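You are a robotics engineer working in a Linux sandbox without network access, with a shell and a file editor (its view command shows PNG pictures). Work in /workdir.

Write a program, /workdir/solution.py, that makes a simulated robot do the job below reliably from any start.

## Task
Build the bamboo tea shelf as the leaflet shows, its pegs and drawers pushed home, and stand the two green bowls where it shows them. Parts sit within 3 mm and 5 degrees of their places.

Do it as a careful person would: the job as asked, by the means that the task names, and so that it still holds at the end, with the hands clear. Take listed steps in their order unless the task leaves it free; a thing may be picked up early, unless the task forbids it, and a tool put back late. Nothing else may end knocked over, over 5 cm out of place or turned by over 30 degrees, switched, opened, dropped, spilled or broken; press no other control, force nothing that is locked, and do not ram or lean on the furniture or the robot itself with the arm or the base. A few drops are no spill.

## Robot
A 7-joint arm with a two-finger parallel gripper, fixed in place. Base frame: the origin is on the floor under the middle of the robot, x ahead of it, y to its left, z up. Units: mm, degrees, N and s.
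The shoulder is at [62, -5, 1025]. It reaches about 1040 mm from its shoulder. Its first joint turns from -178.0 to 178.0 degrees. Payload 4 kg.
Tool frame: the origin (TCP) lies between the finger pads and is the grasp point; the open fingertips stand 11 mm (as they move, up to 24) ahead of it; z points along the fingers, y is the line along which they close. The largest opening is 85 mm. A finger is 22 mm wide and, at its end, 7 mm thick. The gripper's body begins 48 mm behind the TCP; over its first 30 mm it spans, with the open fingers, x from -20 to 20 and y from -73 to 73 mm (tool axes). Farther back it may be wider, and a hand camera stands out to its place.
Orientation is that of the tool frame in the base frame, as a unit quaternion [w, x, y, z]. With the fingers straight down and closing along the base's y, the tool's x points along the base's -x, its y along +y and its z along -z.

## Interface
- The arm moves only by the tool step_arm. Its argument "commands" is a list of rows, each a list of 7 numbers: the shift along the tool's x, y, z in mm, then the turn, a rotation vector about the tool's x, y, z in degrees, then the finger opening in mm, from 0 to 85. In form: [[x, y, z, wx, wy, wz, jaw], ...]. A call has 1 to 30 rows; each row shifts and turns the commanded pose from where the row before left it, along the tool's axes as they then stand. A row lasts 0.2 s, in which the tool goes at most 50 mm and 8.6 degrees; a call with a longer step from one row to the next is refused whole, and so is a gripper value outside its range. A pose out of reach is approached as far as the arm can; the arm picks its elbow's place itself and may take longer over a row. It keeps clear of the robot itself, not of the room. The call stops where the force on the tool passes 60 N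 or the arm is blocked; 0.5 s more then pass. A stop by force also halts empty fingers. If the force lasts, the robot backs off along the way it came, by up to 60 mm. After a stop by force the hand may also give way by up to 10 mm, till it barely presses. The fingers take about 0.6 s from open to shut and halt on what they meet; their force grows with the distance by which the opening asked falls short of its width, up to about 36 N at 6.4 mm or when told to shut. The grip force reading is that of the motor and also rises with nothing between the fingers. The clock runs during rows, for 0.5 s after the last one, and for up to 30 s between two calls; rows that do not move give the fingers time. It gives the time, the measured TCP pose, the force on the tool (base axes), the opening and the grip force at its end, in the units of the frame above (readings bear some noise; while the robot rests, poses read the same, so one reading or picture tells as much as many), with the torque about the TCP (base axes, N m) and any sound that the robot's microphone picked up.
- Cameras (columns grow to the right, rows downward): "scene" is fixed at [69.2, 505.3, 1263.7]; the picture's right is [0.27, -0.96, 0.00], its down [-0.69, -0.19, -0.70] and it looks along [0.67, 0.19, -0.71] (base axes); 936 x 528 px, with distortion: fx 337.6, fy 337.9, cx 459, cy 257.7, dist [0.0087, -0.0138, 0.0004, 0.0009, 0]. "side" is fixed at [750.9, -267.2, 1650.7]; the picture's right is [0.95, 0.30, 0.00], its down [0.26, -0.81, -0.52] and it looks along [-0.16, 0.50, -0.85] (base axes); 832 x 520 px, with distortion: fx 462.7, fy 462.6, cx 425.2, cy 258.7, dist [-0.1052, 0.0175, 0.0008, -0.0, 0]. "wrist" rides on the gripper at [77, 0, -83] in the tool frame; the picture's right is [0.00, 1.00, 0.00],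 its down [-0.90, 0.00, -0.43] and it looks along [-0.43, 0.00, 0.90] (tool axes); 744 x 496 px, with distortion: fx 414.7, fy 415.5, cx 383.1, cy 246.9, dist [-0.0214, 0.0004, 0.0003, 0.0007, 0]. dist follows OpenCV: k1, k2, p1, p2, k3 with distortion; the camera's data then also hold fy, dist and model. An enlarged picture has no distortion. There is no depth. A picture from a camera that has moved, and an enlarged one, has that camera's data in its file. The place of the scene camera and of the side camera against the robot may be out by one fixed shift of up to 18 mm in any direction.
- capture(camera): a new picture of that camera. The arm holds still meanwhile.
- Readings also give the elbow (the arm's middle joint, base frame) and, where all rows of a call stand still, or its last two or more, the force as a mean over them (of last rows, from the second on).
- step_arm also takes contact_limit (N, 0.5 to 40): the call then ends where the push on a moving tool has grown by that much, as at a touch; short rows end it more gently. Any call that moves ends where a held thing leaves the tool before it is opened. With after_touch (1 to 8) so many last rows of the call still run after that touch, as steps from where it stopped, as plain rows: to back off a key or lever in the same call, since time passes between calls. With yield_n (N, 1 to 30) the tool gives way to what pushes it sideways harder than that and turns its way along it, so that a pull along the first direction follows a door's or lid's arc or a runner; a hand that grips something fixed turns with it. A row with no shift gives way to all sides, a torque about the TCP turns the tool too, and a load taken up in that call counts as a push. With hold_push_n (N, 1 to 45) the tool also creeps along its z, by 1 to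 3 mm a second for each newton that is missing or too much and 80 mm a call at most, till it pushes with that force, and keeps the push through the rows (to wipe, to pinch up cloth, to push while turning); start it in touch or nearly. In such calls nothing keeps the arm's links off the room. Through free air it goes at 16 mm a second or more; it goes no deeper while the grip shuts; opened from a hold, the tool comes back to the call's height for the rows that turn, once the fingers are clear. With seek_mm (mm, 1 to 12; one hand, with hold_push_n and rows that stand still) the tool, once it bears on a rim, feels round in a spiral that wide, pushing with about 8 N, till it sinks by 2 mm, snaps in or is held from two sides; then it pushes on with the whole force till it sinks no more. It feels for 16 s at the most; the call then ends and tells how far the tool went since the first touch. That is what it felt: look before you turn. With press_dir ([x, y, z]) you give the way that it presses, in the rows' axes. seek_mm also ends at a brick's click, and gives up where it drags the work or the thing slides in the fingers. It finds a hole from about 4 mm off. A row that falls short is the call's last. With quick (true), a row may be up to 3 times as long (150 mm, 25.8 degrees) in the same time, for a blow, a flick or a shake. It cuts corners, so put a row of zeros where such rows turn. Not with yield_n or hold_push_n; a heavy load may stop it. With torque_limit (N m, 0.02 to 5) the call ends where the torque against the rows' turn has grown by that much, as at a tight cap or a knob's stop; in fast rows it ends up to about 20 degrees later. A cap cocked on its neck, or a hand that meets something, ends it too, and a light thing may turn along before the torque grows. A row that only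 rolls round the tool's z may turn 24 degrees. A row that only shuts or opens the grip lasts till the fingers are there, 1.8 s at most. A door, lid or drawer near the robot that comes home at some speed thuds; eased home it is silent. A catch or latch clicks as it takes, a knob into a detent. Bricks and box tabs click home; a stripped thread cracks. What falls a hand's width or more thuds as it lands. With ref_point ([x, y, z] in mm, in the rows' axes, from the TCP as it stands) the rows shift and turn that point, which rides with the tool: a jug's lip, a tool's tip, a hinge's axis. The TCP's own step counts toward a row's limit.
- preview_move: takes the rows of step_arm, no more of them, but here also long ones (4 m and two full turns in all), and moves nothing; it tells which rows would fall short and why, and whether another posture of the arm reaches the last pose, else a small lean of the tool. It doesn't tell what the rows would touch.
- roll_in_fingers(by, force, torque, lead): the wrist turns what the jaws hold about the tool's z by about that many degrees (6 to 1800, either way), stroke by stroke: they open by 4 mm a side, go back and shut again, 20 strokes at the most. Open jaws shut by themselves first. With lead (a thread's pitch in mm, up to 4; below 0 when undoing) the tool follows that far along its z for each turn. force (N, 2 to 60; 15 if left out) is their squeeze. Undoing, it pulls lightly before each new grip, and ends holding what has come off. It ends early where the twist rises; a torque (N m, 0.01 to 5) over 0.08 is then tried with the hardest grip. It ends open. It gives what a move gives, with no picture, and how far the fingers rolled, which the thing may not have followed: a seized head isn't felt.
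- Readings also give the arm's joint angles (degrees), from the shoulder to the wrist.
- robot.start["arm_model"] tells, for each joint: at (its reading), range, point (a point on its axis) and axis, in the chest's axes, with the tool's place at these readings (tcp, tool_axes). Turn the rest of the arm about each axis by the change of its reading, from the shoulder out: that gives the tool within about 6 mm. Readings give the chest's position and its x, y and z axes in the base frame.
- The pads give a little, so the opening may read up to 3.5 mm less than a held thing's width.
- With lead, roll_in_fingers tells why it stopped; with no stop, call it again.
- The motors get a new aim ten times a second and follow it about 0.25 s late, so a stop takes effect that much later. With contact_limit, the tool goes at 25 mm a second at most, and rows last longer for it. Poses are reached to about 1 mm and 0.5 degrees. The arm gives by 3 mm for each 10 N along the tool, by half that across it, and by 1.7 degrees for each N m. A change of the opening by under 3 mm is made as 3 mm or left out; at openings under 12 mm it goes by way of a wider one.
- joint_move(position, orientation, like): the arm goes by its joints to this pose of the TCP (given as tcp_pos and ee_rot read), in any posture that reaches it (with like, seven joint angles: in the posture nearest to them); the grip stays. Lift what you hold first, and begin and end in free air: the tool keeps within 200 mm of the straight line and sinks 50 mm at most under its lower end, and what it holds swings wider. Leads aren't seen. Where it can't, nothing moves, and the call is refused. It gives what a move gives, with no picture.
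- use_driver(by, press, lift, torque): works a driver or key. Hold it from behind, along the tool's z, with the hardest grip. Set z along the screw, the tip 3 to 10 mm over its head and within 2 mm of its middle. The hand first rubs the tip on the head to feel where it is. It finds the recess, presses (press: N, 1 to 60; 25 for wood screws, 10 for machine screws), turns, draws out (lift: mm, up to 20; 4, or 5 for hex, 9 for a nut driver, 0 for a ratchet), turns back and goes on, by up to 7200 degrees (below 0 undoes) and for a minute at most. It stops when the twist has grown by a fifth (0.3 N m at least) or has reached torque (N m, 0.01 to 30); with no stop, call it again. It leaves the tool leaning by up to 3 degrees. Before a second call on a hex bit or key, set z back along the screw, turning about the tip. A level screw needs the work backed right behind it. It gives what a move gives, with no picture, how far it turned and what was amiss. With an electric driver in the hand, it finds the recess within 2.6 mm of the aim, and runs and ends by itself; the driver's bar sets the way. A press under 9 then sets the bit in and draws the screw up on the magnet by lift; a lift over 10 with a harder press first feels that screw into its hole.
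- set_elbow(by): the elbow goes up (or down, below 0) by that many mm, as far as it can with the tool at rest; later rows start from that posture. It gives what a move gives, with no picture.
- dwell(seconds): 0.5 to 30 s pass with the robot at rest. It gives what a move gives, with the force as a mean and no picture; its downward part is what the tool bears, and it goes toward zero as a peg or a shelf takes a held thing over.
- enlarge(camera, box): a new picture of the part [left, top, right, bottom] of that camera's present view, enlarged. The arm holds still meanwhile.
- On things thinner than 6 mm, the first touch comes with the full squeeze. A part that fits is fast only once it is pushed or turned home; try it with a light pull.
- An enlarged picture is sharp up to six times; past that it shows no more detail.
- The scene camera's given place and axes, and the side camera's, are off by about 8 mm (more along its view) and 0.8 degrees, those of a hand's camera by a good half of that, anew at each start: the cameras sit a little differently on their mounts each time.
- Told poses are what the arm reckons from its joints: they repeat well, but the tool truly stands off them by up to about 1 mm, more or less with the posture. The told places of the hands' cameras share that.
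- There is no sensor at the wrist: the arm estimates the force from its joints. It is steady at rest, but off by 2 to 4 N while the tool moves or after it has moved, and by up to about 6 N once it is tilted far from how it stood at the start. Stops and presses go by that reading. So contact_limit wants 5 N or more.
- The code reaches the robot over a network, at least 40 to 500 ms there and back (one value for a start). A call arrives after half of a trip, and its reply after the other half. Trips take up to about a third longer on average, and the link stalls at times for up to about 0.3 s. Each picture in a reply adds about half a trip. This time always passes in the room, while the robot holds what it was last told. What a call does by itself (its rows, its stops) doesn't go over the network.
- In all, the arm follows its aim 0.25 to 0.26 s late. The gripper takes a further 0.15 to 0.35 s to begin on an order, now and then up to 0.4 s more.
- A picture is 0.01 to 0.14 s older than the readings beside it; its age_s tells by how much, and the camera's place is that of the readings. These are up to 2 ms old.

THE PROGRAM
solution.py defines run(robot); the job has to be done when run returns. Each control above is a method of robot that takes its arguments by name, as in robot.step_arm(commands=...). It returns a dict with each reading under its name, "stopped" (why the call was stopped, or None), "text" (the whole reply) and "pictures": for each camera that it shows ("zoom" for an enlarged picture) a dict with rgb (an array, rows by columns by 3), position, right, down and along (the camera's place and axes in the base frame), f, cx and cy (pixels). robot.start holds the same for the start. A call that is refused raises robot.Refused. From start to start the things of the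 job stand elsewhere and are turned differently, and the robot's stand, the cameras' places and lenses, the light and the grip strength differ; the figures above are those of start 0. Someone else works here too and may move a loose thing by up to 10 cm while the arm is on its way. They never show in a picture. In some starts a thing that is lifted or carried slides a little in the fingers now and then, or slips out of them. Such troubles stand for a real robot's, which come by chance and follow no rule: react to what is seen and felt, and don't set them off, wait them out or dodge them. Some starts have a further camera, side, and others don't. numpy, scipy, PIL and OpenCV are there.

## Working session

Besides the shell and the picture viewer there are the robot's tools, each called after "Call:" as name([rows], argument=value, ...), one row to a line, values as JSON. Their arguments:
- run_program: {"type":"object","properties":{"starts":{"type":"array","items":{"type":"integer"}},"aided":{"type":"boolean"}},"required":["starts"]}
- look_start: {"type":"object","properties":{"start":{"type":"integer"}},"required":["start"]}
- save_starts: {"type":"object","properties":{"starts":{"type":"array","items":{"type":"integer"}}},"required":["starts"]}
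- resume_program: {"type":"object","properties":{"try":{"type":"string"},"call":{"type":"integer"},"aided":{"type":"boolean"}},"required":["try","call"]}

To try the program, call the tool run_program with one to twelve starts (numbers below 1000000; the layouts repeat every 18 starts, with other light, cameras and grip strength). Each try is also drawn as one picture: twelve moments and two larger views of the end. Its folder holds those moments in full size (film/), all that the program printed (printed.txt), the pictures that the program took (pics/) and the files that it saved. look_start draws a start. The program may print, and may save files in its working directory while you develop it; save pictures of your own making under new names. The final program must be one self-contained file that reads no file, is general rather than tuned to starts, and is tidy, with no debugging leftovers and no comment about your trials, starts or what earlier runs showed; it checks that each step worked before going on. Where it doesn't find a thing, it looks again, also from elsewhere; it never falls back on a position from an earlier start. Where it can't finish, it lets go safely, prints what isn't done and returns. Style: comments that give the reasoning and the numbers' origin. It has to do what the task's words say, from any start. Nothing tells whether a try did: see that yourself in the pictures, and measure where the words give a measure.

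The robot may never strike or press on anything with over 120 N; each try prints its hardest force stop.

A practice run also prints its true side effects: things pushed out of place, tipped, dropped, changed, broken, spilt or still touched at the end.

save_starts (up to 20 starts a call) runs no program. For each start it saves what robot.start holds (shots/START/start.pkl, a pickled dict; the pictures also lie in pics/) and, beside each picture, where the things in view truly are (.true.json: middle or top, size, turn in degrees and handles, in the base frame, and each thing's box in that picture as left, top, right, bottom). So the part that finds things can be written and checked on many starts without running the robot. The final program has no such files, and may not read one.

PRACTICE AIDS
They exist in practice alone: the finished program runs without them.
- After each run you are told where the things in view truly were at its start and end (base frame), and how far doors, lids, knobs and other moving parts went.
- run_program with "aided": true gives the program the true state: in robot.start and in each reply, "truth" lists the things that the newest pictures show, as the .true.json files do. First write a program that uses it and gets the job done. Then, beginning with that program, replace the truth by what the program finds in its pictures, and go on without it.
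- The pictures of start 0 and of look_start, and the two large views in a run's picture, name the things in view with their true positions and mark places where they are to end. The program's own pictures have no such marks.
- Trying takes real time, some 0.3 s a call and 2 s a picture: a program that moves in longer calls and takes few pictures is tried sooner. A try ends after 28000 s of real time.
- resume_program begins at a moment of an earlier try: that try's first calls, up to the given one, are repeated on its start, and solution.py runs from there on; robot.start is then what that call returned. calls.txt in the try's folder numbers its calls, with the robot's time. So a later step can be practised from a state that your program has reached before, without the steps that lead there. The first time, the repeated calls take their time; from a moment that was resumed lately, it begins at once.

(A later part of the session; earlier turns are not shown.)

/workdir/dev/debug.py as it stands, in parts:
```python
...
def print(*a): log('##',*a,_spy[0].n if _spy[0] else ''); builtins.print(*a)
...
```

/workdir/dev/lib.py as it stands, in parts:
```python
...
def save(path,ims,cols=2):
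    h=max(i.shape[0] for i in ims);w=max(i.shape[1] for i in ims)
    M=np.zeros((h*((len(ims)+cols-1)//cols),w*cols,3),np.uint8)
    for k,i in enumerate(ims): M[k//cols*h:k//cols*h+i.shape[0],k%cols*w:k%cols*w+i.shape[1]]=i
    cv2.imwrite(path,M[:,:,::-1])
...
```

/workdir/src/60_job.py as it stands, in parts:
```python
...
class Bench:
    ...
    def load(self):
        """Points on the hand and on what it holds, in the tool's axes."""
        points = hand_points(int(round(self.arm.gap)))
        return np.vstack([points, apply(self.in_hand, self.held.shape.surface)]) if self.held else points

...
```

```bash
paste /tmp/m_old.txt /tmp/m_new.txt | expand -t 50
```

```text
loaded (105, 99, 43)                              loaded (105, 99, 43)
looks 4 (129, 129, 47)                            looks 4 (107, 107, 47)
looks 13 (249, 249, 50)                           looks 13 (148, 148, 51)
 find drawing 0.979 (442, 404, 50)                 find drawing 0.979 (221, 222, 51)
looks 5 (442, 404, 50)                            looks 5 (221, 222, 51)
 find long board 0.966 (625, 404, 50)              find long board 0.967 (244, 223, 51)
 find short board 0.866 (625, 404, 50)             find short board 0.865 (244, 220, 51)
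 find tall upright 0.909 (625, 404, 50)            find tall upright 0.908 (244, 220, 51)
 find tall upright 0.88 (625, 404, 50)             find tall upright 0.877 (244, 220, 51)
 find drawer 0.873 (625, 404, 50)                  find drawer 0.872 (244, 220, 51)
 find drawer 0.832 (625, 404, 50)                  find drawer 0.833 (244, 220, 51)
 find short upright 0.848 (625, 404, 50)           find short upright 0.854 (244, 220, 51)
 find short upright 0.843 (625, 404, 50)           find short upright 0.844 (244, 220, 51)
 find short upright 0.828 (625, 404, 50)           find short upright 0.827 (244, 220, 51)
 find bowl 0.843 (625, 404, 50)                    find bowl 0.844 (244, 220, 51)
 find bowl 0.716 (625, 404, 50)                    find bowl 0.692 (244, 220, 51)
 find peg 0.888 (625, 404, 50)                     find peg 0.881 (244, 220, 51)
 find peg 0.825 (625, 404, 50)                     find peg 0.825 (244, 220, 51)
survey (625, 399, 50) 35                          survey (244, 184, 51) 32
plinth [502.57 373.49 745.41] False               plinth [502.57 373.5  745.41] False
leaflet [755.43 518.4  867.  ] False              leaflet [755.41 518.41 867.01] False
long board [611.89 186.13 752.18] False           long board [611.89 186.13 752.18] False
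short board [645.73  92.67 752.19] False          short board [645.73  92.66 752.18] False
tall upright [227.45 603.73 793.44] False         tall upright [227.45 603.75 793.48] False
tall upright [194.88 636.27 793.24] False         tall upright [194.89 636.28 793.26] False
drawer [882.01 173.4  752.32] False               drawer [882.   173.4  752.32] False
drawer [726.88 -19.26 756.47] False               drawer [726.87 -19.26 756.46] False
short upright [260.36 571.31 770.59] False        short upright [260.36 571.31 770.62] False
short upright [325.06 506.73 770.79] False        short upright [325.06 506.72 770.74] False
short upright [292.55 538.92 770.69] False        short upright [292.53 538.93 770.68] False
bowl [414.41 599.22 754.73] False                 bowl [414.4  599.23 754.74] False
bowl [272.03 726.12 754.1 ] False                 bowl [273.1  726.36 753.02] False
peg [238.44 473.01 746.16] False                  peg [238.42 473.   746.19] False
peg [171.42 482.18 746.46] False                  peg [171.4  482.18 746.44] False
rack [253.35 564.1  739.33] False                 rack [253.37 564.11 739.33] False
mat [679.61 123.56 734.31] False                  mat [679.63 123.56 734.31] False
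```

```bash
cd /workdir; for s in 39 47; do python3 - $s <<'E'
import sys,os,json,numpy as np
D=f'/workdir/runs/037_start{sys.argv[1]}/'
W=sorted((f[:-5] for f in os.listdir(D+'pics') if f.endswith(('wrist.json','zoom.json'))),key=lambda f:int(f.split('_')[0]))
C=[l.split() for l in open(D+'calls.txt') if l.split()[-1] in('capture','enlarge')]
for c,w in list(zip(C[::-1],W[::-1]))[::-1]:
    if 440<int(c[0])<560: p=json.load(open(D+'pics/'+w+'.json')); print(c[0],w.split('_')[0],np.round(p['position']).astype(int).tolist(),end=' | ')
print()
E
done
```

```text
442 487 [728, -40, 857] | 449 494 [395, 627, 893] | 456 502 [475, 579, 982] | 459 505 [381, 543, 957] | 463 509 [368, 585, 891] | 469 515 [420, 298, 951] | 472 518 [437, 318, 932] | 474 520 [437, 318, 904] | 477 523 [447, 328, 902] | 479 525 [450, 336, 902] | 485 532 [518, 224, 985] | 489 536 [343, 391, 986] | 499 547 [518, 224, 985] | 503 551 [344, 392, 985] | 506 554 [748, 320, 989] | 509 557 [824, 255, 962] | 518 567 [551, 247, 1110] | 521 570 [524, 322, 1134] | 524 573 [448, 345, 1110] | 527 576 [740, 232, 1071] | 530 579 [636, 207, 1070] | 533 582 [661, 104, 1070] | 536 585 [765, 129, 1070] | 539 589 [888, 139, 975] | 542 592 [837, 228, 952] | 546 596 [878, 264, 892] | 553 603 [314, 564, 934] | 
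441 492 [343, -453, 980] | 444 495 [314, -543, 936] | 448 499 [324, -537, 857] | 454 505 [338, -489, 892] | 461 513 [356, -581, 970] | 464 516 [455, -582, 940] | 468 520 [456, -579, 864] | 474 526 [395, -25, 1068] | 477 529 [347, -29, 906] | 479 531 [348, -28, 878] | 482 534 [361, -28, 876] | 484 536 [371, -29, 878] | 490 543 [436, -143, 984] | 494 547 [420, 99, 984] | 504 558 [434, -144, 986] | 508 562 [420, 98, 986] | 511 565 [673, -528, 989] | 514 568 [688, -429, 961] | 523 578 [473, -149, 1112] | 526 581 [505, -76, 1135] | 529 584 [466, -7, 1112] | 532 587 [663, -402, 1071] | 535 590 [576, -342, 1071] | 538 593 [514, -429, 1071] | 541 596 [601, -490, 1071] | 544 600 [664, -592, 987] | 547 603 [684, -493, 960] | 551 607 [722, -496, 893] | 557 613 [505, -486, 935] | 
```

```bash
cd /workdir; sed -n 506,518p runs/037_start39/calls.txt | tr '\n' ';'; python3 - <<'E'
exec(open('/workdir/dev/lib.py').read())
r=lambda s,n: cv2.resize(cv2.imread(f'/workdir/runs/037_start{s}/pics/{n}_wrist.png')[:,:,::-1],None,fx=0.6,fy=0.6,interpolation=cv2.INTER_AREA)
save('/tmp/o.png',[r(39,557),r(39,592),r(39,596),r(47,568),r(47,603),r(47,607)],3)
E
```

```text
506 1009.2 s capture;507 1009.8 s preview_move;508 1012.2 s step_arm;509 1012.5 s capture;510 1015.7 s step_arm;511 1018.7 s step_arm;512 1020.3 s step_arm;513 1021.8 s step_arm;514 1025.4 s step_arm;515 1028.1 s step_arm;516 1028.7 s preview_move;517 1034.2 s step_arm;518 1034.6 s capture;
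```

View /tmp/o.png

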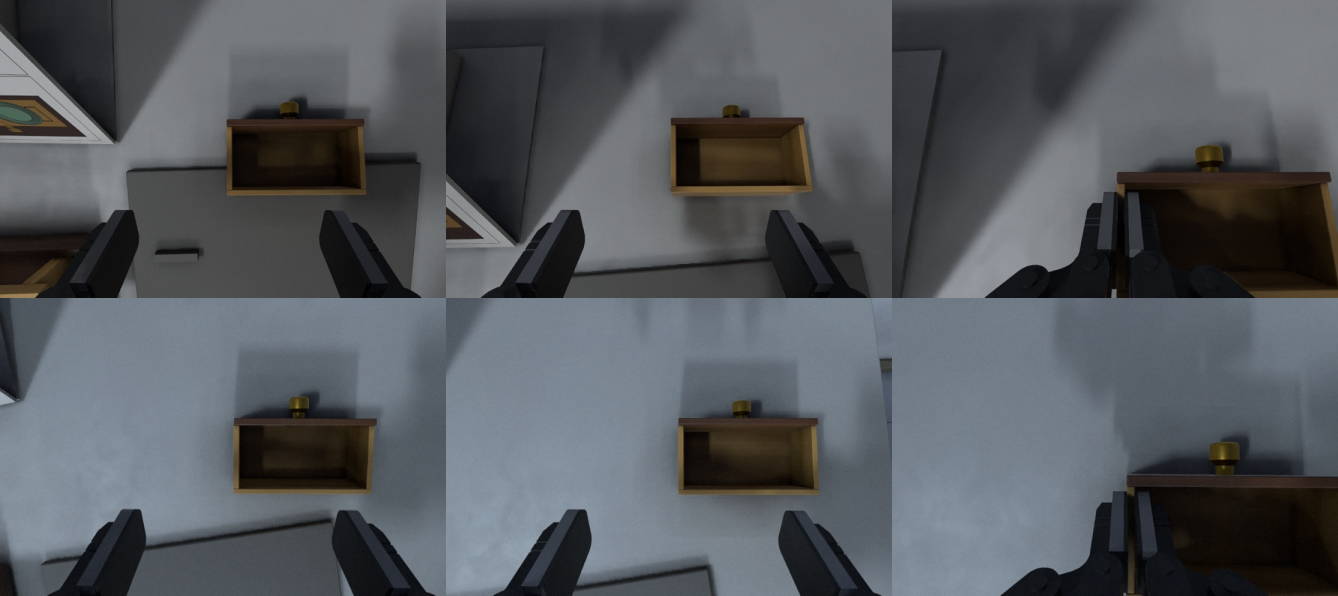

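Call:
run_program(starts=[50,51,52,53,54,55,57,58,61,64,66,74])

```text
start 50: the program ran to its end; ended at 1244 s after 733 calls; force stops 0; side effects: none; picture: runs/038_start50/film.png
truly, at the start (base frame, mm): shelf plinth middle [511.0, -201.0, 745.0], turned -91.0 degrees; short upright middle [488.0, 120.0, 770.0], turned -90.0 degrees; short upright middle [488.0, 74.0, 770.0], turned -90.0 degrees; short upright middle [488.0, 28.0, 770.0], turned -90.0 degrees; tall upright middle [488.0, 212.0, 793.0], turned -90.0 degrees; tall upright middle [488.0, 166.0, 793.0], turned -90.0 degrees; long shelf board middle [478.0, -403.0, 751.0], turned 0.0 degrees; short shelf board middle [433.0, -491.0, 751.0], turned 0.0 degrees; locking peg middle [338.0, 155.0, 746.0], turned -147.0 degrees; small tea drawer middle [338.0, -608.0, 759.0], turned -17.0 degrees; locking peg middle [379.0, -46.0, 738.0], turned 53.0 degrees; small tea drawer middle [742.0, -474.0, 751.0], turned 84.0 degrees; celadon tea bowl middle [560.0, 143.0, 754.0], turned 101.0 degrees; celadon tea bowl middle [641.0, 43.0, 746.0], turned -24.0 degrees; shelf leaflet middle [789.0, -151.0, 863.0], turned -91.0 degrees; first shelf parts board middle [478.0, 120.0, 739.0], turned -90.0 degrees
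truly, at the end (base frame, mm): shelf plinth middle [511.0, -201.0, 745.0], turned -91.0 degrees; short upright middle [519.0, -317.0, 772.0], turned 89.0 degrees; short upright middle [523.0, -86.0, 772.0], turned 89.0 degrees; short upright middle [521.0, -202.0, 772.0], turned -91.0 degrees; tall upright middle [520.0, -232.0, 849.0], turned -91.0 degrees; tall upright middle [522.0, -112.0, 849.0], turned -91.0 degrees; long shelf board middle [521.0, -202.0, 799.0], turned -91.0 degrees; short shelf board middle [522.0, -172.0, 879.0], turned -91.0 degrees; locking peg middle [521.0, -228.0, 892.0], turned 89.0 degrees; small tea drawer middle [513.0, -144.0, 771.0], turned -91.0 degrees; locking peg middle [523.0, -115.0, 892.0], turned -91.0 degrees; small tea drawer middle [512.0, -259.0, 771.0], turned -91.0 degrees; celadon tea bowl middle [519.0, -290.0, 820.0], turned -101.0 degrees; celadon tea bowl middle [521.0, -172.0, 900.0], turned -4.0 degrees; shelf leaflet middle [789.0, -151.0, 863.0], turned -91.0 degrees
The tea shelf is built and the bowls stand on it.

start 51: the program ran to its end; ended at 1395 s after 698 calls; force stops 0; side effects: none; picture: runs/038_start51/film.png
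truly, at the start (base frame, mm): shelf plinth middle [490.0, 309.0, 745.0], turned -43.0 degrees; short upright middle [260.0, 501.0, 770.0], turned -45.0 degrees; short upright middle [293.0, 468.0, 770.0], turned -45.0 degrees; short upright middle [325.0, 436.0, 770.0], turned -45.0 degrees; tall upright middle [195.0, 566.0, 793.0], turned -45.0 degrees; tall upright middle [228.0, 533.0, 793.0], turned -45.0 degrees; long shelf board middle [645.0, 126.0, 751.0], turned 42.0 degrees; short shelf board middle [670.0, 31.0, 751.0], turned 42.0 degrees; locking peg middle [209.0, 451.0, 746.0], turned -13.0 degrees; small tea drawer middle [720.0, -117.0, 759.0], turned 118.0 degrees; locking peg middle [195.0, 372.0, 746.0], turned -129.0 degrees; small tea drawer middle [857.0, 140.0, 757.0], turned -131.0 degrees; celadon tea bowl middle [286.0, 605.0, 754.0], turned -45.0 degrees; celadon tea bowl middle [426.0, 615.0, 746.0], turned 31.0 degrees; first shelf parts board middle [253.0, 494.0, 739.0], turned -45.0 degrees
truly, at the end (base frame, mm): shelf plinth middle [490.0, 309.0, 745.0], turned -43.0 degrees; short upright middle [580.0, 237.0, 772.0], turned 137.0 degrees; short upright middle [497.0, 316.0, 772.0], turned 137.0 degrees; short upright middle [413.0, 395.0, 772.0], turned 137.0 degrees; tall upright middle [431.0, 377.0, 849.0], turned -43.0 degrees; tall upright middle [518.0, 295.0, 849.0], turned -43.0 degrees; long shelf board middle [497.0, 315.0, 799.0], turned -43.0 degrees; short shelf board middle [474.0, 335.0, 879.0], turned -43.0 degrees; locking peg middle [432.0, 375.0, 892.0], turned -43.0 degrees; small tea drawer middle [449.0, 350.0, 771.0], turned -43.0 degrees; locking peg middle [516.0, 296.0, 892.0], turned 137.0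 degrees; small tea drawer middle [533.0, 269.0, 771.0], turned -43.0 degrees; celadon tea bowl middle [560.0, 256.0, 820.0], turned 176.0 degrees; celadon tea bowl middle [474.0, 336.0, 900.0], turned -67.0 degrees; shelf leaflet middle [713.0, 503.0, 863.0], turned -51.0 degrees
Trouble: the drawer, or something next to it, is not where it was.
The tea shelf is built and the bowls stand on it.

start 52: the program ran to its end; ended at 1021 s after 628 calls; force stops 0; side effects: none; picture: runs/038_start52/film.png
truly, at the start (base frame, mm): shelf plinth middle [467.0, -57.0, 745.0], turned -89.0 degrees; short upright middle [438.0, 270.0, 770.0], turned -90.0 degrees; short upright middle [438.0, 224.0, 770.0], turned -90.0 degrees; short upright middle [438.0, 178.0, 770.0], turned -90.0 degrees; tall upright middle [438.0, 362.0, 793.0], turned -90.0 degrees; tall upright middle [438.0, 316.0, 793.0], turned -90.0 degrees; long shelf board middle [438.0, -260.0, 751.0], turned -2.0 degrees; short shelf board middle [391.0, -347.0, 751.0], turned -2.0 degrees; locking peg middle [287.0, 322.0, 746.0], turned 107.0 degrees; small tea drawer middle [393.0, -476.0, 759.0], turned 155.0 degrees; locking peg middle [288.0, 110.0, 738.0], turned -141.0 degrees; small tea drawer middle [565.0, -370.0, 759.0], turned -126.0 degrees; celadon tea bowl middle [583.0, 307.0, 751.0], turned 37.0 degrees; celadon tea bowl middle [635.0, 182.0, 746.0], turned 6.0 degrees; second shelf parts board middle [436.0, -352.0, 738.0], turned -92.0 degrees
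truly, at the end (base frame, mm): shelf plinth middle [467.0, -57.0, 745.0], turned -89.0 degrees; short upright middle [477.0, -57.0, 772.0], turned 92.0 degrees; short upright middle [480.0, -172.0, 772.0], turned 92.0 degrees; short upright middle [474.0, 58.0, 772.0], turned 92.0 degrees; tall upright middle [475.0, 33.0, 849.0], turned -89.0 degrees; tall upright middle [478.0, -87.0, 849.0], turned -88.0 degrees; long shelf board middle [477.0, -57.0, 799.0], turned -88.0 degrees; short shelf board middle [477.0, -27.0, 879.0], turned 91.0 degrees; locking peg middle [475.0, 30.0, 892.0], turned -89.0 degrees; small tea drawer middle [466.0, 0.0, 771.0], turned -89.0 degrees; locking peg middle [478.0, -84.0, 892.0], turned 92.0 degrees; small tea drawer middle [470.0, -115.0, 771.0], turned -89.0 degrees; celadon tea bowl middle [477.0, -27.0, 900.0], turned -52.0 degrees; celadon tea bowl middle [480.0, -145.0, 820.0], turned -8.0 degrees
The tea shelf is built and the bowls stand on it.

start 53: the program ran to its end; ended at 1237 s after 722 calls; force stops 0; side effects: none; picture: runs/038_start53/film.png
truly, at the start (base frame, mm): shelf plinth middle [456.0, 409.0, 745.0], turned -38.0 degrees; short upright middle [225.0, 607.0, 770.0], turned -45.0 degrees; short upright middle [258.0, 574.0, 770.0], turned -45.0 degrees; short upright middle [290.0, 542.0, 770.0], turned -45.0 degrees; tall upright middle [160.0, 672.0, 793.0], turned -45.0 degrees; tall upright middle [192.0, 639.0, 793.0], turned -45.0 degrees; long shelf board middle [588.0, 230.0, 751.0], turned 45.0 degrees; short shelf board middle [618.0, 136.0, 751.0], turned 45.0 degrees; locking peg middle [125.0, 557.0, 746.0], turned 104.0 degrees; small tea drawer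 middle [738.0, 38.0, 757.0], turned 62.0 degrees; locking peg middle [155.0, 475.0, 746.0], turned 48.0 degrees; small tea drawer middle [815.0, 259.0, 756.0], turned -147.0 degrees; celadon tea bowl middle [265.0, 731.0, 754.0], turned -9.0 degrees; celadon tea bowl middle [380.0, 719.0, 746.0], turned 149.0 degrees; second shelf parts board middle [653.0, 165.0, 738.0], turned -45.0 degrees; shelf leaflet middle [683.0, 540.0, 863.0], turned -39.0 degrees
truly, at the end (base frame, mm): shelf plinth middle [456.0, 409.0, 745.0], turned -39.0 degrees; short upright middle [462.0, 417.0, 772.0], turned -39.0 degrees; short upright middle [372.0, 489.0, 772.0], turned -39.0 degrees; short upright middle [552.0, 345.0, 772.0], turned -38.0 degrees; tall upright middle [391.0, 473.0, 849.0], turned 142.0 degrees; tall upright middle [485.0, 399.0, 849.0], turned -38.0 degrees; long shelf board middle [462.0, 417.0, 799.0], turned -38.0 degrees; short shelf board middle [438.0, 435.0, 879.0], turned -38.0 degrees; locking peg middle [482.0, 400.0, 892.0], turned 142.0 degrees; small tea drawer middle [501.0, 376.0, 771.0], turned -39.0 degrees; locking peg middle [393.0, 471.0, 892.0], turned -38.0 degrees; small tea drawer middle [411.0, 447.0, 771.0], turned -39.0 degrees; celadon tea bowl middle [531.0, 362.0, 820.0], turned 29.0 degrees; celadon tea bowl middle [437.0, 436.0, 900.0], turned 45.0 degrees; shelf leaflet middle [683.0, 540.0, 863.0], turned -39.0 degrees
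Trouble: the fingers did not close on the bowl.
The tea shelf is built and the bowls stand on it.

start 54: the program ran to its end; ended at 1015 s after 662 calls; force stops 0; side effects: none; picture: runs/038_start54/film.png
truly, at the start (base frame, mm): shelf plinth middle [503.0, 373.0, 745.0], turned -25.0 degrees; short upright middle [260.0, 571.0, 770.0], turned -45.0 degrees; short upright middle [293.0, 539.0, 770.0], turned -45.0 degrees; short upright middle [325.0, 506.0, 770.0], turned -45.0 degrees; tall upright middle [195.0, 636.0, 793.0], turned -45.0 degrees; tall upright middle [228.0, 604.0, 793.0], turned -45.0 degrees; long shelf board middle [612.0, 185.0, 751.0], turned 47.0 degrees; short shelf board middle [646.0, 93.0, 751.0], turned 47.0 degrees; locking peg middle [172.0, 483.0, 746.0], turned -119.0 degrees; small tea drawer middle [727.0, -20.0, 759.0], turned -15.0 degrees; locking peg middle [239.0, 473.0, 746.0], turned -88.0 degrees; small tea drawer middle [881.0, 172.0, 754.0], turned 137.0 degrees; celadon tea bowl middle [272.0, 726.0, 754.0], turned -55.0 degrees; celadon tea bowl middle [415.0, 599.0, 754.0], turned 121.0 degrees; first shelf parts board middle [253.0, 564.0, 739.0], turned -45.0 degrees
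truly, at the end (base frame, mm): shelf plinth middle [503.0, 373.0, 745.0], turned -25.0 degrees; short upright middle [611.0, 334.0, 772.0], turned -25.0 degrees; short upright middle [507.0, 382.0, 772.0], turned -25.0 degrees; short upright middle [403.0, 431.0, 772.0], turned 155.0 degrees; tall upright middle [425.0, 419.0, 849.0], turned -25.0 degrees; tall upright middle [534.0, 369.0, 849.0], turned -25.0 degrees; long shelf board middle [507.0, 382.0, 799.0], turned -25.0 degrees; short shelf board middle [480.0, 394.0, 879.0], turned -25.0 degrees; locking peg middle [531.0, 370.0, 892.0], turned 155.0 degrees; small tea drawer middle [451.0, 399.0, 771.0], turned -25.0 degrees; locking peg middle [428.0, 419.0, 892.0], turned -25.0 degrees; small tea drawer middle [555.0, 350.0, 771.0], turned -25.0 degrees; celadon tea bowl middle [479.0, 394.0, 900.0], turned -171.0 degrees; celadon tea bowl middle [586.0, 345.0, 820.0], turned -103.0 degrees; shelf leaflet middle [756.0, 519.0, 863.0], turned -32.0 degrees
The tea shelf is built and the bowls stand on it.

start 55: the program ran to its end; ended at 1208 s after 731 calls; force stops 0; side effects: none; picture: runs/038_start55/film.png
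truly, at the start (base frame, mm): shelf plinth middle [520.0, -42.0, 745.0], turned -91.0 degrees; short upright middle [488.0, 270.0, 770.0], turned -90.0 degrees; short upright middle [488.0, 224.0, 770.0], turned -90.0 degrees; short upright middle [488.0, 178.0, 770.0], turned -90.0 degrees; tall upright middle [488.0, 362.0, 793.0], turned -90.0 degrees; tall upright middle [488.0, 316.0, 793.0], turned -90.0 degrees; long shelf board middle [448.0, -254.0, 751.0], turned 4.0 degrees; short shelf board middle [409.0, -345.0, 751.0], turned 4.0 degrees; locking peg middle [350.0, 288.0, 746.0], turned 122.0 degrees; small tea drawer middle [390.0, -481.0, 759.0], turned 92.0 degrees; locking peg middle [352.0, 124.0, 743.0], turned 71.0 degrees; small tea drawer middle [596.0, -454.0, 759.0], turned 101.0 degrees; celadon tea bowl middle [639.0, 299.0, 750.0], turned -14.0 degrees; celadon tea bowl middle [683.0, 143.0, 746.0], turned 22.0 degrees; shelf leaflet middle [805.0, -125.0, 863.0], turned -87.0 degrees; second shelf parts board middle [454.0, -345.0, 738.0], turned -86.0 degrees
truly, at the end (base frame, mm): shelf plinth middle [520.0, -42.0, 745.0], turned -91.0 degrees; short upright middle [527.0, -158.0, 772.0], turned -91.0 degrees; short upright middle [530.0, -42.0, 772.0], turned -91.0 degrees; short upright middle [533.0, 73.0, 772.0], turned 88.0 degrees; tall upright middle [533.0, 47.0, 849.0], turned 89.0 degrees; tall upright middle [530.0, -72.0, 849.0], turned -91.0 degrees; long shelf board middle [530.0, -42.0, 799.0], turned -91.0 degrees; short shelf board middle [531.0, -13.0, 879.0], turned -91.0 degrees; locking peg middle [532.0, 44.0, 892.0], turned -92.0 degrees; small tea drawer middle [523.0, 16.0, 771.0], turned -91.0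 degrees; locking peg middle [530.0, -69.0, 892.0], turned 89.0 degrees; small tea drawer middle [520.0, -100.0, 771.0], turned -91.0 degrees; celadon tea bowl middle [531.0, -12.0, 900.0], turned -105.0 degrees; celadon tea bowl middle [528.0, -130.0, 820.0], turned 5.0 degrees; shelf leaflet middle [805.0, -125.0, 863.0], turned -87.0 degrees
Trouble: the part left the fingers.
The tall upright has slipped out of the fingers.
Trouble: the part left the fingers.
The short board has slipped out of the fingers.
The tea shelf is built and the bowls stand on it.

start 57: the program ran to its end; ended at 1198 s after 702 calls; force stops 0; side effects: none; picture: runs/038_start57/film.png
truly, at the start (base frame, mm): shelf plinth middle [534.0, 334.0, 745.0], turned -44.0 degrees; short upright middle [296.0, 536.0, 770.0], turned -45.0 degrees; short upright middle [328.0, 503.0, 770.0], turned -45.0 degrees; short upright middle [361.0, 471.0, 770.0], turned -45.0 degrees; tall upright middle [231.0, 601.0, 793.0], turned -45.0 degrees; tall upright middle [263.0, 568.0, 793.0], turned -45.0 degrees; long shelf board middle [658.0, 159.0, 751.0], turned 45.0 degrees; short shelf board middle [689.0, 65.0, 751.0], turned 45.0 degrees; locking peg middle [209.0, 455.0, 746.0], turned 25.0 degrees; small tea drawer middle [728.0, -95.0, 759.0], turned 79.0 degrees; locking peg middle [290.0, 360.0, 746.0], turned -118.0 degrees; small tea drawer middle [846.0, 204.0, 755.0], turned 134.0 degrees; celadon tea bowl middle [458.0, 716.0, 746.0], turned 164.0 degrees; celadon tea bowl middle [439.0, 507.0, 754.0], turned -67.0 degrees; first shelf parts board middle [289.0, 529.0, 739.0], turned -45.0 degrees
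truly, at the end (base frame, mm): shelf plinth middle [534.0, 334.0, 745.0], turned -44.0 degrees; short upright middle [624.0, 263.0, 772.0], turned -43.0 degrees; short upright middle [457.0, 421.0, 772.0], turned -44.0 degrees; short upright middle [541.0, 341.0, 772.0], turned -44.0 degrees; tall upright middle [476.0, 404.0, 849.0], turned -43.0 degrees; tall upright middle [563.0, 321.0, 849.0], turned 137.0 degrees; long shelf board middle [541.0, 342.0, 799.0], turned -43.0 degrees; short shelf board middle [519.0, 363.0, 879.0], turned -43.0 degrees; locking peg middle [478.0, 402.0, 892.0], turned -43.0 degrees; small tea drawer middle [494.0, 375.0, 771.0], turned -44.0 degrees; locking peg middle [561.0, 324.0, 892.0], turned 137.0 degrees; small tea drawer middle [576.0, 296.0, 771.0], turned -43.0 degrees; celadon tea bowl middle [519.0, 362.0, 900.0], turned 109.0 degrees; celadon tea bowl middle [605.0, 282.0, 820.0], turned 107.0 degrees; shelf leaflet middle [671.0, 535.0, 863.0], turned -48.0 degrees
The tea shelf is built and the bowls stand on it.

start 58: the program ran to its end; ended at 1415 s after 736 calls; force stops 0; side effects: none; picture: runs/038_start58/film.png
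truly, at the start (base frame, mm): shelf plinth middle [462.0, -124.0, 745.0], turned -58.0 degrees; short upright middle [438.0, 170.0, 770.0], turned -90.0 degrees; short upright middle [438.0, 124.0, 770.0], turned -90.0 degrees; short upright middle [438.0, 78.0, 770.0], turned -90.0 degrees; tall upright middle [438.0, 262.0, 793.0], turned -90.0 degrees; tall upright middle [438.0, 216.0, 793.0], turned -90.0 degrees; long shelf board middle [392.0, -361.0, 751.0], turned 5.0 degrees; short shelf board middle [356.0, -452.0, 751.0], turned 5.0 degrees; locking peg middle [378.0, 182.0, 746.0], turned -112.0 degrees; small tea drawer middle [317.0, -555.0, 759.0], turned 108.0 degrees; locking peg middle [291.0, -22.0, 738.0], turned 122.0 degrees; small tea drawer middle [567.0, -538.0, 758.0], turned 71.0 degrees; celadon tea bowl middle [669.0, 246.0, 746.0], turned 33.0 degrees; celadon tea bowl middle [525.0, 81.0, 754.0], turned -105.0 degrees; first shelf parts board middle [428.0, 170.0, 739.0], turned -90.0 degrees; shelf leaflet middle [762.0, -59.0, 863.0], turned -80.0 degrees
truly, at the end (base frame, mm): shelf plinth middle [462.0, -124.0, 745.0], turned -58.0 degrees; short upright middle [471.0, -119.0, 772.0], turned 122.0 degrees; short upright middle [532.0, -216.0, 772.0], turned 122.0 degrees; short upright middle [410.0, -21.0, 772.0], turned -58.0 degrees; tall upright middle [424.0, -42.0, 849.0], turned -58.0 degrees; tall upright middle [487.0, -144.0, 849.0], turned -58.0 degrees; long shelf board middle [471.0, -119.0, 799.0], turned -58.0 degrees; short shelf board middle [456.0, -93.0, 879.0], turned -58.0 degrees; locking peg middle [486.0, -141.0, 892.0], turned 122.0 degrees; small tea drawer middle [433.0, -74.0, 771.0], turned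 -58.0 degrees; locking peg middle [425.0, -44.0, 892.0], turned -58.0 degrees; small tea drawer middle [494.0, -172.0, 771.0], turned -58.0 degrees; celadon tea bowl middle [455.0, -93.0, 900.0], turned -43.0 degrees; celadon tea bowl middle [517.0, -193.0, 820.0], turned 128.0 degrees; shelf leaflet middle [762.0, -59.0, 863.0], turned -80.0 degrees
Trouble: the part left the fingers.
The drawer has slipped out of the fingers.
Trouble: the fingers did not close on the bowl.
The tea shelf is built and the bowls stand on it.

start 61: the program ran to its end; ended at 1280 s after 742 calls; force stops 0; side effects: none; picture: runs/038_start61/film.png
truly, at the start (base frame, mm): shelf plinth middle [510.0, -244.0, 745.0], turned -90.0 degrees; short upright middle [488.0, 70.0, 770.0], turned -90.0 degrees; short upright middle [488.0, 24.0, 770.0], turned -90.0 degrees; short upright middle [488.0, -22.0, 770.0], turned -90.0 degrees; tall upright middle [488.0, 162.0, 793.0], turned -90.0 degrees; tall upright middle [488.0, 116.0, 793.0], turned -90.0 degrees; long shelf board middle [437.0, -464.0, 751.0], turned 5.0 degrees; short shelf board middle [400.0, -555.0, 751.0], turned 5.0 degrees; locking peg middle [345.0, 121.0, 746.0], turned -104.0 degrees; small tea drawer middle [343.0, -680.0, 759.0], turned 1.0 degrees; locking peg middle [367.0, -106.0, 738.0], turned -169.0 degrees; small tea drawer middle [614.0, -632.0, 757.0], turned 78.0 degrees; celadon tea bowl middle [621.0, 91.0, 754.0], turned -96.0 degrees; celadon tea bowl middle [654.0, -18.0, 746.0], turned 32.0 degrees; first shelf parts board middle [478.0, 70.0, 739.0], turned -90.0 degrees; shelf leaflet middle [825.0, -290.0, 863.0], turned -88.0 degrees
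truly, at the end (base frame, mm): shelf plinth middle [510.0, -244.0, 745.0], turned -90.0 degrees; short upright middle [520.0, -244.0, 772.0], turned -90.0 degrees; short upright middle [521.0, -129.0, 772.0], turned 90.0 degrees; short upright middle [519.0, -359.0, 772.0], turned 91.0 degrees; tall upright middle [519.0, -274.0, 849.0], turned -90.0 degrees; tall upright middle [520.0, -154.0, 849.0], turned 90.0 degrees; long shelf board middle [520.0, -244.0, 799.0], turned -90.0 degrees; short shelf board middle [520.0, -214.0, 879.0], turned -90.0 degrees; locking peg middle [520.0, -157.0, 892.0], turned -90.0 degrees; small tea drawer middle [512.0, -187.0, 771.0], turned -90.0 degrees; locking peg middle [520.0, -271.0, 892.0], turned 90.0 degrees; small tea drawer middle [510.0, -302.0, 771.0], turned -90.0 degrees; celadon tea bowl middle [519.0, -215.0, 900.0], turned -86.0 degrees; celadon tea bowl middle [519.0, -331.0, 820.0], turned -142.0 degrees
Trouble: the part left the fingers.
The tall upright has slipped out of the fingers.
Trouble: the part left the fingers.
The tall upright has slipped out of the fingers.
The tea shelf is built and the bowls stand on it.

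start 64: the program ran to its end; ended at 1187 s after 671 calls; force stops 0; side effects: none; picture: runs/038_start64/film.png
truly, at the start (base frame, mm): shelf plinth middle [518.0, -192.0, 745.0], turned -81.0 degrees; short upright middle [488.0, 120.0, 770.0], turned -90.0 degrees; short upright middle [488.0, 74.0, 770.0], turned -90.0 degrees; short upright middle [488.0, 28.0, 770.0], turned -90.0 degrees; tall upright middle [488.0, 212.0, 793.0], turned -90.0 degrees; tall upright middle [488.0, 166.0, 793.0], turned -90.0 degrees; long shelf board middle [475.0, -412.0, 751.0], turned 4.0 degrees; short shelf board middle [436.0, -503.0, 751.0], turned 4.0 degrees; locking peg middle [344.0, 184.0, 746.0], turned 179.0 degrees; small tea drawer middle [351.0, -629.0, 759.0], turned -149.0 degrees; locking peg middle [351.0, -42.0, 738.0], turned 27.0 degrees; small tea drawer middle [627.0, -517.0, 760.0], turned -51.0 degrees; celadon tea bowl middle [674.0, 197.0, 746.0], turned -99.0 degrees; celadon tea bowl middle [604.0, 18.0, 754.0], turned 108.0 degrees; second shelf parts board middle [481.0, -504.0, 738.0], turned -86.0 degrees; shelf leaflet middle [765.0, -145.0, 863.0], turned -90.0 degrees
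truly, at the end (base frame, mm): shelf plinth middle [518.0, -192.0, 745.0], turned -81.0 degrees; short upright middle [528.0, -191.0, 772.0], turned 99.0 degrees; short upright middle [510.0, -77.0, 772.0], turned 99.0 degrees; short upright middle [546.0, -304.0, 772.0], turned 100.0 degrees; tall upright middle [514.0, -102.0, 849.0], turned 99.0 degrees; tall upright middle [534.0, -220.0, 849.0], turned 99.0 degrees; long shelf board middle [529.0, -191.0, 799.0], turned -81.0 degrees; short shelf board middle [524.0, -161.0, 879.0], turned 99.0 degrees; locking peg middle [515.0, -104.0, 892.0], turned -81.0 degrees; small tea drawer middle [511.0, -135.0, 771.0], turned -81.0 degrees; locking peg middle [533.0, -217.0, 892.0], turned 99.0 degrees; small tea drawer middle [529.0, -249.0, 771.0], turned -81.0 degrees; celadon tea bowl middle [542.0, -277.0, 820.0], turned -88.0 degrees; celadon tea bowl middle [525.0, -161.0, 900.0], turned 163.0 degrees; shelf leaflet middle [765.0, -145.0, 863.0], turned -90.0 degrees
The tea shelf is built and the bowls stand on it.

start 66: the program ran to its end; ended at 1283 s after 750 calls; force stops 0; side effects: none; picture: runs/038_start66/film.png
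truly, at the start (base frame, mm): shelf plinth middle [471.0, -197.0, 745.0], turned -77.0 degrees; short upright middle [446.0, 120.0, 770.0], turned -88.0 degrees; short upright middle [448.0, 74.0, 770.0], turned -88.0 degrees; short upright middle [450.0, 28.0, 770.0], turned -88.0 degrees; tall upright middle [443.0, 212.0, 793.0], turned -88.0 degrees; tall upright middle [445.0, 166.0, 793.0], turned -88.0 degrees; long shelf board middle [428.0, -403.0, 751.0], turned 0.0 degrees; short shelf board middle [383.0, -491.0, 751.0], turned 0.0 degrees; locking peg middle [325.0, 152.0, 746.0], turned -51.0 degrees; small tea drawer middle [377.0, -651.0, 755.0], turned 3.0 degrees; locking peg middle [349.0, -82.0, 738.0], turned 140.0 degrees; small tea drawer middle [712.0, -523.0, 751.0], turned 97.0 degrees; celadon tea bowl middle [540.0, 217.0, 754.0], turned -170.0 degrees; celadon tea bowl middle [571.0, 38.0, 754.0], turned -88.0 degrees; second shelf parts board middle [428.0, -495.0, 738.0], turned -90.0 degrees
truly, at the end (base frame, mm): shelf plinth middle [471.0, -197.0, 745.0], turned -77.0 degrees; short upright middle [456.0, -83.0, 772.0], turned 102.0 degrees; short upright middle [481.0, -195.0, 772.0], turned 103.0 degrees; short upright middle [507.0, -307.0, 772.0], turned 103.0 degrees; tall upright middle [461.0, -107.0, 849.0], turned 103.0 degrees; tall upright middle [488.0, -224.0, 849.0], turned 103.0 degrees; long shelf board middle [481.0, -195.0, 799.0], turned -77.0 degrees; short shelf board middle [474.0, -166.0, 879.0], turned -77.0 degrees; locking peg middle [461.0, -110.0, 892.0], turned -77.0 degrees; small tea drawer middle [460.0, -141.0, 771.0], turned -77.0 degrees; locking peg middle [487.0, -221.0, 892.0], turned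 103.0 degrees; small tea drawer middle [486.0, -253.0, 771.0], turned -77.0 degrees; celadon tea bowl middle [474.0, -166.0, 900.0], turned 153.0 degrees; celadon tea bowl middle [501.0, -280.0, 820.0], turned -124.0 degrees; shelf leaflet middle [752.0, -217.0, 863.0], turned -89.0 degrees
The tea shelf is built and the bowls stand on it.

start 74: the program ran to its end; ended at 1439 s after 859 calls; force stops 0; side effects: none; picture: runs/038_start74/film.png
truly, at the start (base frame, mm): shelf plinth middle [467.0, -209.0, 745.0], turned -100.0 degrees; short upright middle [438.0, 120.0, 770.0], turned -90.0 degrees; short upright middle [438.0, 74.0, 770.0], turned -90.0 degrees; short upright middle [438.0, 28.0, 770.0], turned -90.0 degrees; tall upright middle [438.0, 212.0, 793.0], turned -90.0 degrees; tall upright middle [438.0, 166.0, 793.0], turned -90.0 degrees; long shelf board middle [432.0, -416.0, 751.0], turned -1.0 degrees; short shelf board middle [385.0, -503.0, 751.0], turned -1.0 degrees; locking peg middle [324.0, 129.0, 746.0], turned -5.0 degrees; small tea drawer middle [293.0, -633.0, 759.0], turned -115.0 degrees; locking peg middle [293.0, 10.0, 746.0], turned 102.0 degrees; small tea drawer middle [665.0, -563.0, 751.0], turned -139.0 degrees; celadon tea bowl middle [665.0, 177.0, 746.0], turned -80.0 degrees; celadon tea bowl middle [595.0, -30.0, 746.0], turned 118.0 degrees; first shelf parts board middle [428.0, 120.0, 739.0], turned -90.0 degrees; shelf leaflet middle [759.0, -182.0, 863.0], turned -85.0 degrees
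truly, at the end (base frame, mm): shelf plinth middle [470.0, -209.0, 745.0], turned -99.0 degrees; short upright middle [480.0, -210.0, 772.0], turned -99.0 degrees; short upright middle [461.0, -324.0, 772.0], turned -99.0 degrees; short upright middle [498.0, -97.0, 772.0], turned -99.0 degrees; tall upright middle [475.0, -240.0, 849.0], turned -100.0 degrees; tall upright middle [495.0, -121.0, 849.0], turned -99.0 degrees; long shelf board middle [480.0, -210.0, 799.0], turned -99.0 degrees; short shelf board middle [485.0, -181.0, 879.0], turned 81.0 degrees; locking peg middle [494.0, -125.0, 892.0], turned -99.0 degrees; small tea drawer middle [480.0, -152.0, 771.0], turned -99.0 degrees; locking peg middle [475.0, -237.0, 892.0], turned 80.0 degrees; small tea drawer middle [462.0, -265.0, 771.0], turned -99.0 degrees; celadon tea bowl middle [484.0, -181.0, 900.0], turned 110.0 degrees; celadon tea bowl middle [465.0, -296.0, 820.0], turned 109.0 degrees; shelf leaflet middle [759.0, -182.0, 863.0], turned -85.0 degrees
Trouble: the part left the fingers.
The short upright has slipped out of the fingers.
Trouble: the part left the fingers.
The long board has slipped out of the fingers.
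Trouble: the part left the fingers.
The peg has slipped out of the fingers.
Trouble: the fingers met something on the way to the drawer.
Trouble: the drawer is not at its place.
The tea shelf is built and the bowls stand on it.
```

```bash
cd /workdir && md5sum solution.py && cat dev/chk.py && python3 dev/chk.py <<'EOF'
50 511 -201 519 -317 523 -86 521 -202 520 -232 522 -112 522 -172 521 -228 523 -115 513 -144 512 -259 519 -290 521 -172
51 490 309 580 237 497 316 413 395 431 377 518 295 474 335 432 375 516 296 449 350 533 269 560 256 474 336
52 467 -57 477 -57 480 -172 474 58 475 33 478 -87 477 -27 475 30 478 -84 466 0 470 -115 477 -27 480 -145
53 456 409 462 417 372 489 552 345 391 473 485 399 438 435 482 400 393 471 501 376 411 447 531 362 437 436
54 503 373 611 334 507 382 403 431 425 419 534 369 480 394 531 370 428 419 451 399 555 350 479 394 586 345
55 520 -42 527 -158 530 -42 533 73 533 47 530 -72 531 -13 532 44 530 -69 523 16 520 -100 531 -12 528 -130
57 534 334 624 263 457 421 541 341 476 404 563 321 519 363 478 402 561 324 494 375 576 296 519 362 605 282
58 462 -124 471 -119 532 -216 410 -21 424 -42 487 -144 456 -93 486 -141 425 -44 433 -74 494 -172 455 -93 517 -193
61 510 -244 520 -244 521 -129 519 -359 519 -274 520 -154 520 -214 520 -157 520 -271 512 -187 510 -302 519 -215 519 -331
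64 518 -192 528 -191 510 -77 546 -304 514 -102 534 -220 524 -161 515 -104 533 -217 511 -135 529 -249 542 -277 525 -161
66 471 -197 456 -83 481 -195 507 -307 461 -107 488 -224 474 -166 461 -110 487 -221 460 -141 486 -253 474 -166 501 -280
74 470 -209 480 -210 461 -324 498 -97 475 -240 495 -121 485 -181 494 -125 475 -237 480 -152 462 -265 484 -181 465 -296
EOF
```

```text
de56ddbee8c4abcf870c92339c12da8b  solution.py
"""lines: name | plinth x y | three short uprights | two tall | short board | two pegs | two drawers | two bowls (x y each)"""
import sys,numpy as np
for l in sys.stdin:
    if not l.strip(): continue
    name,*v=l.split(); P=np.array(v,float).reshape(-1,2); o=P[0]; U=P[1:4]
    d=max((a-b for a in U for b in U),key=np.linalg.norm); ex=d/np.linalg.norm(d); ey=np.array([-ex[1],ex[0]])
    if (U.mean(0)-o)@ey<0: ex,ey=-ex,-ey
    Q=np.c_[(P-o)@ex,(P-o)@ey][1:]
    G=[('up',[(-115,10),(0,10),(115,10)]),('tall',[(-90,10),(30,10)]),('sb',[(-30,10)]),('peg',[(-86.5,10),(26.5,10)]),('drw',[(-57.5,1.5),(57.5,1.5)]),('bowl',[(-30,10),(88,10)])]
    i=0;out=[];worst=0
    for k,g in G:
        q=Q[i:i+len(g)]; i+=len(g); e=q[np.argsort(q[:,0])]-g; worst=max(worst,np.linalg.norm(e,axis=1).max())
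        out.append(k+' '+' '.join(f'({a:.1f},{b:.1f})' for a,b in e))
    print(name,f'worst {worst:.1f} |',' '.join(out[2:]))
50 worst 1.0 | sb (0.8,0.5) peg (0.3,0.5) (0.3,0.5) drw (0.5,-0.5) (0.5,0.5) bowl (0.8,-0.5) (0.8,-0.5)
51 worst 2.2 | sb (0.5,-2.1) peg (-1.0,-1.9) (1.3,-1.6) drw (-0.5,0.1) (1.2,-1.0) bowl (-0.2,-1.4) (-0.7,-0.4)
52 worst 1.1 | sb (0.3,0.8) peg (-0.3,0.3) (0.8,0.3) drw (0.5,-1.0) (0.6,-0.0) bowl (0.3,0.8) (0.3,0.7)
53 worst 1.9 | sb (-0.3,-0.9) peg (-1.4,-0.9) (-0.6,-0.8) drw (-1.4,0.1) (-1.7,0.8) bowl (-1.7,-0.8) (-0.1,0.2)
54 worst 1.3 | sb (0.3,-0.7) peg (-0.9,-0.0) (0.1,-0.9) drw (-0.6,0.1) (-0.7,-0.4) bowl (-0.6,-1.1) (-0.9,-0.3)
55 worst 1.0 | sb (0.7,0.2) peg (0.2,-0.2) (0.2,0.7) drw (-0.6,-0.0) (0.5,0.0) bowl (-0.3,0.2) (-0.2,0.3)
57 worst 1.3 | sb (-0.8,0.8) peg (-0.9,0.9) (-0.0,1.3) drw (0.3,0.8) (-0.9,-0.2) bowl (-0.1,0.0) (-0.7,1.0)
58 worst 1.5 | sb (0.5,1.4) peg (-0.9,1.1) (0.6,1.3) drw (-0.3,0.4) (0.2,0.2) bowl (0.0,0.5) (-0.3,0.0)
61 worst 1.6 | sb (-0.1,-0.3) peg (-0.6,-0.8) (0.4,0.2) drw (0.5,0.0) (0.5,-1.0) bowl (0.9,-1.3) (-1.1,-0.2)
64 worst 1.8 | sb (0.3,0.8) peg (-0.9,0.8) (0.5,0.9) drw (0.1,0.5) (0.5,0.4) bowl (0.5,1.8) (-0.3,0.4)
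66 worst 0.9 | sb (0.4,-0.2) peg (-0.5,-0.4) (0.5,0.3) drw (0.5,0.2) (0.4,0.7) bowl (0.4,-0.2) (-0.4,0.8)
74 worst 1.6 | sb (-0.0,0.3) peg (-0.3,0.2) (0.3,-0.6) drw (-0.4,-0.8) (-0.9,-0.4) bowl (0.1,-0.7) (-1.3,-0.9)
```

```bash
cd /workdir && ps -ef | grep -E "sleep|memlog" | grep -v grep; ls; ls -d */*038* 2>/dev/null | head -20; wc solution.py
```

```text
agent    15041 13661  0 05:15 ?        00:00:00 sleep 5
__pycache__
dev
pics
runs
shots
solution.py
src
start0
runs/038_start50
runs/038_start51
runs/038_start52
runs/038_start53
runs/038_start54
runs/038_start55
runs/038_start57
runs/038_start58
runs/038_start61
runs/038_start64
runs/038_start66
runs/038_start74
  2347  16419 124581 solution.py
```

```bash
cd /workdir && ps -ef | awk '$2==13661'; ls runs/038_start74 runs/038_start74/film; cat runs/038_start74/printed.txt; ls runs | grep -i png | tail -3
```

```text
agent    13661     1  0 04:46 ?        00:00:00 bash /dev/fd/3
runs/038_start74:
calls.txt
film
film.png
pics
printed.txt
solution.py

runs/038_start74/film:
00_0s.png
01_36s.png
02_87s.png
03_152s.png
04_216s.png
05_340s.png
06_471s.png
07_729s.png
08_874s.png
09_1020s.png
10_1262s.png
11_1439s.png
Trouble: the part left the fingers.
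The short upright has slipped out of the fingers.
Trouble: the part left the fingers.
The long board has slipped out of the fingers.
Trouble: the part left the fingers.
The peg has slipped out of the fingers.
Trouble: the fingers met something on the way to the drawer.
Trouble: the drawer is not at its place.
The tea shelf is built and the bowls stand on it.
```

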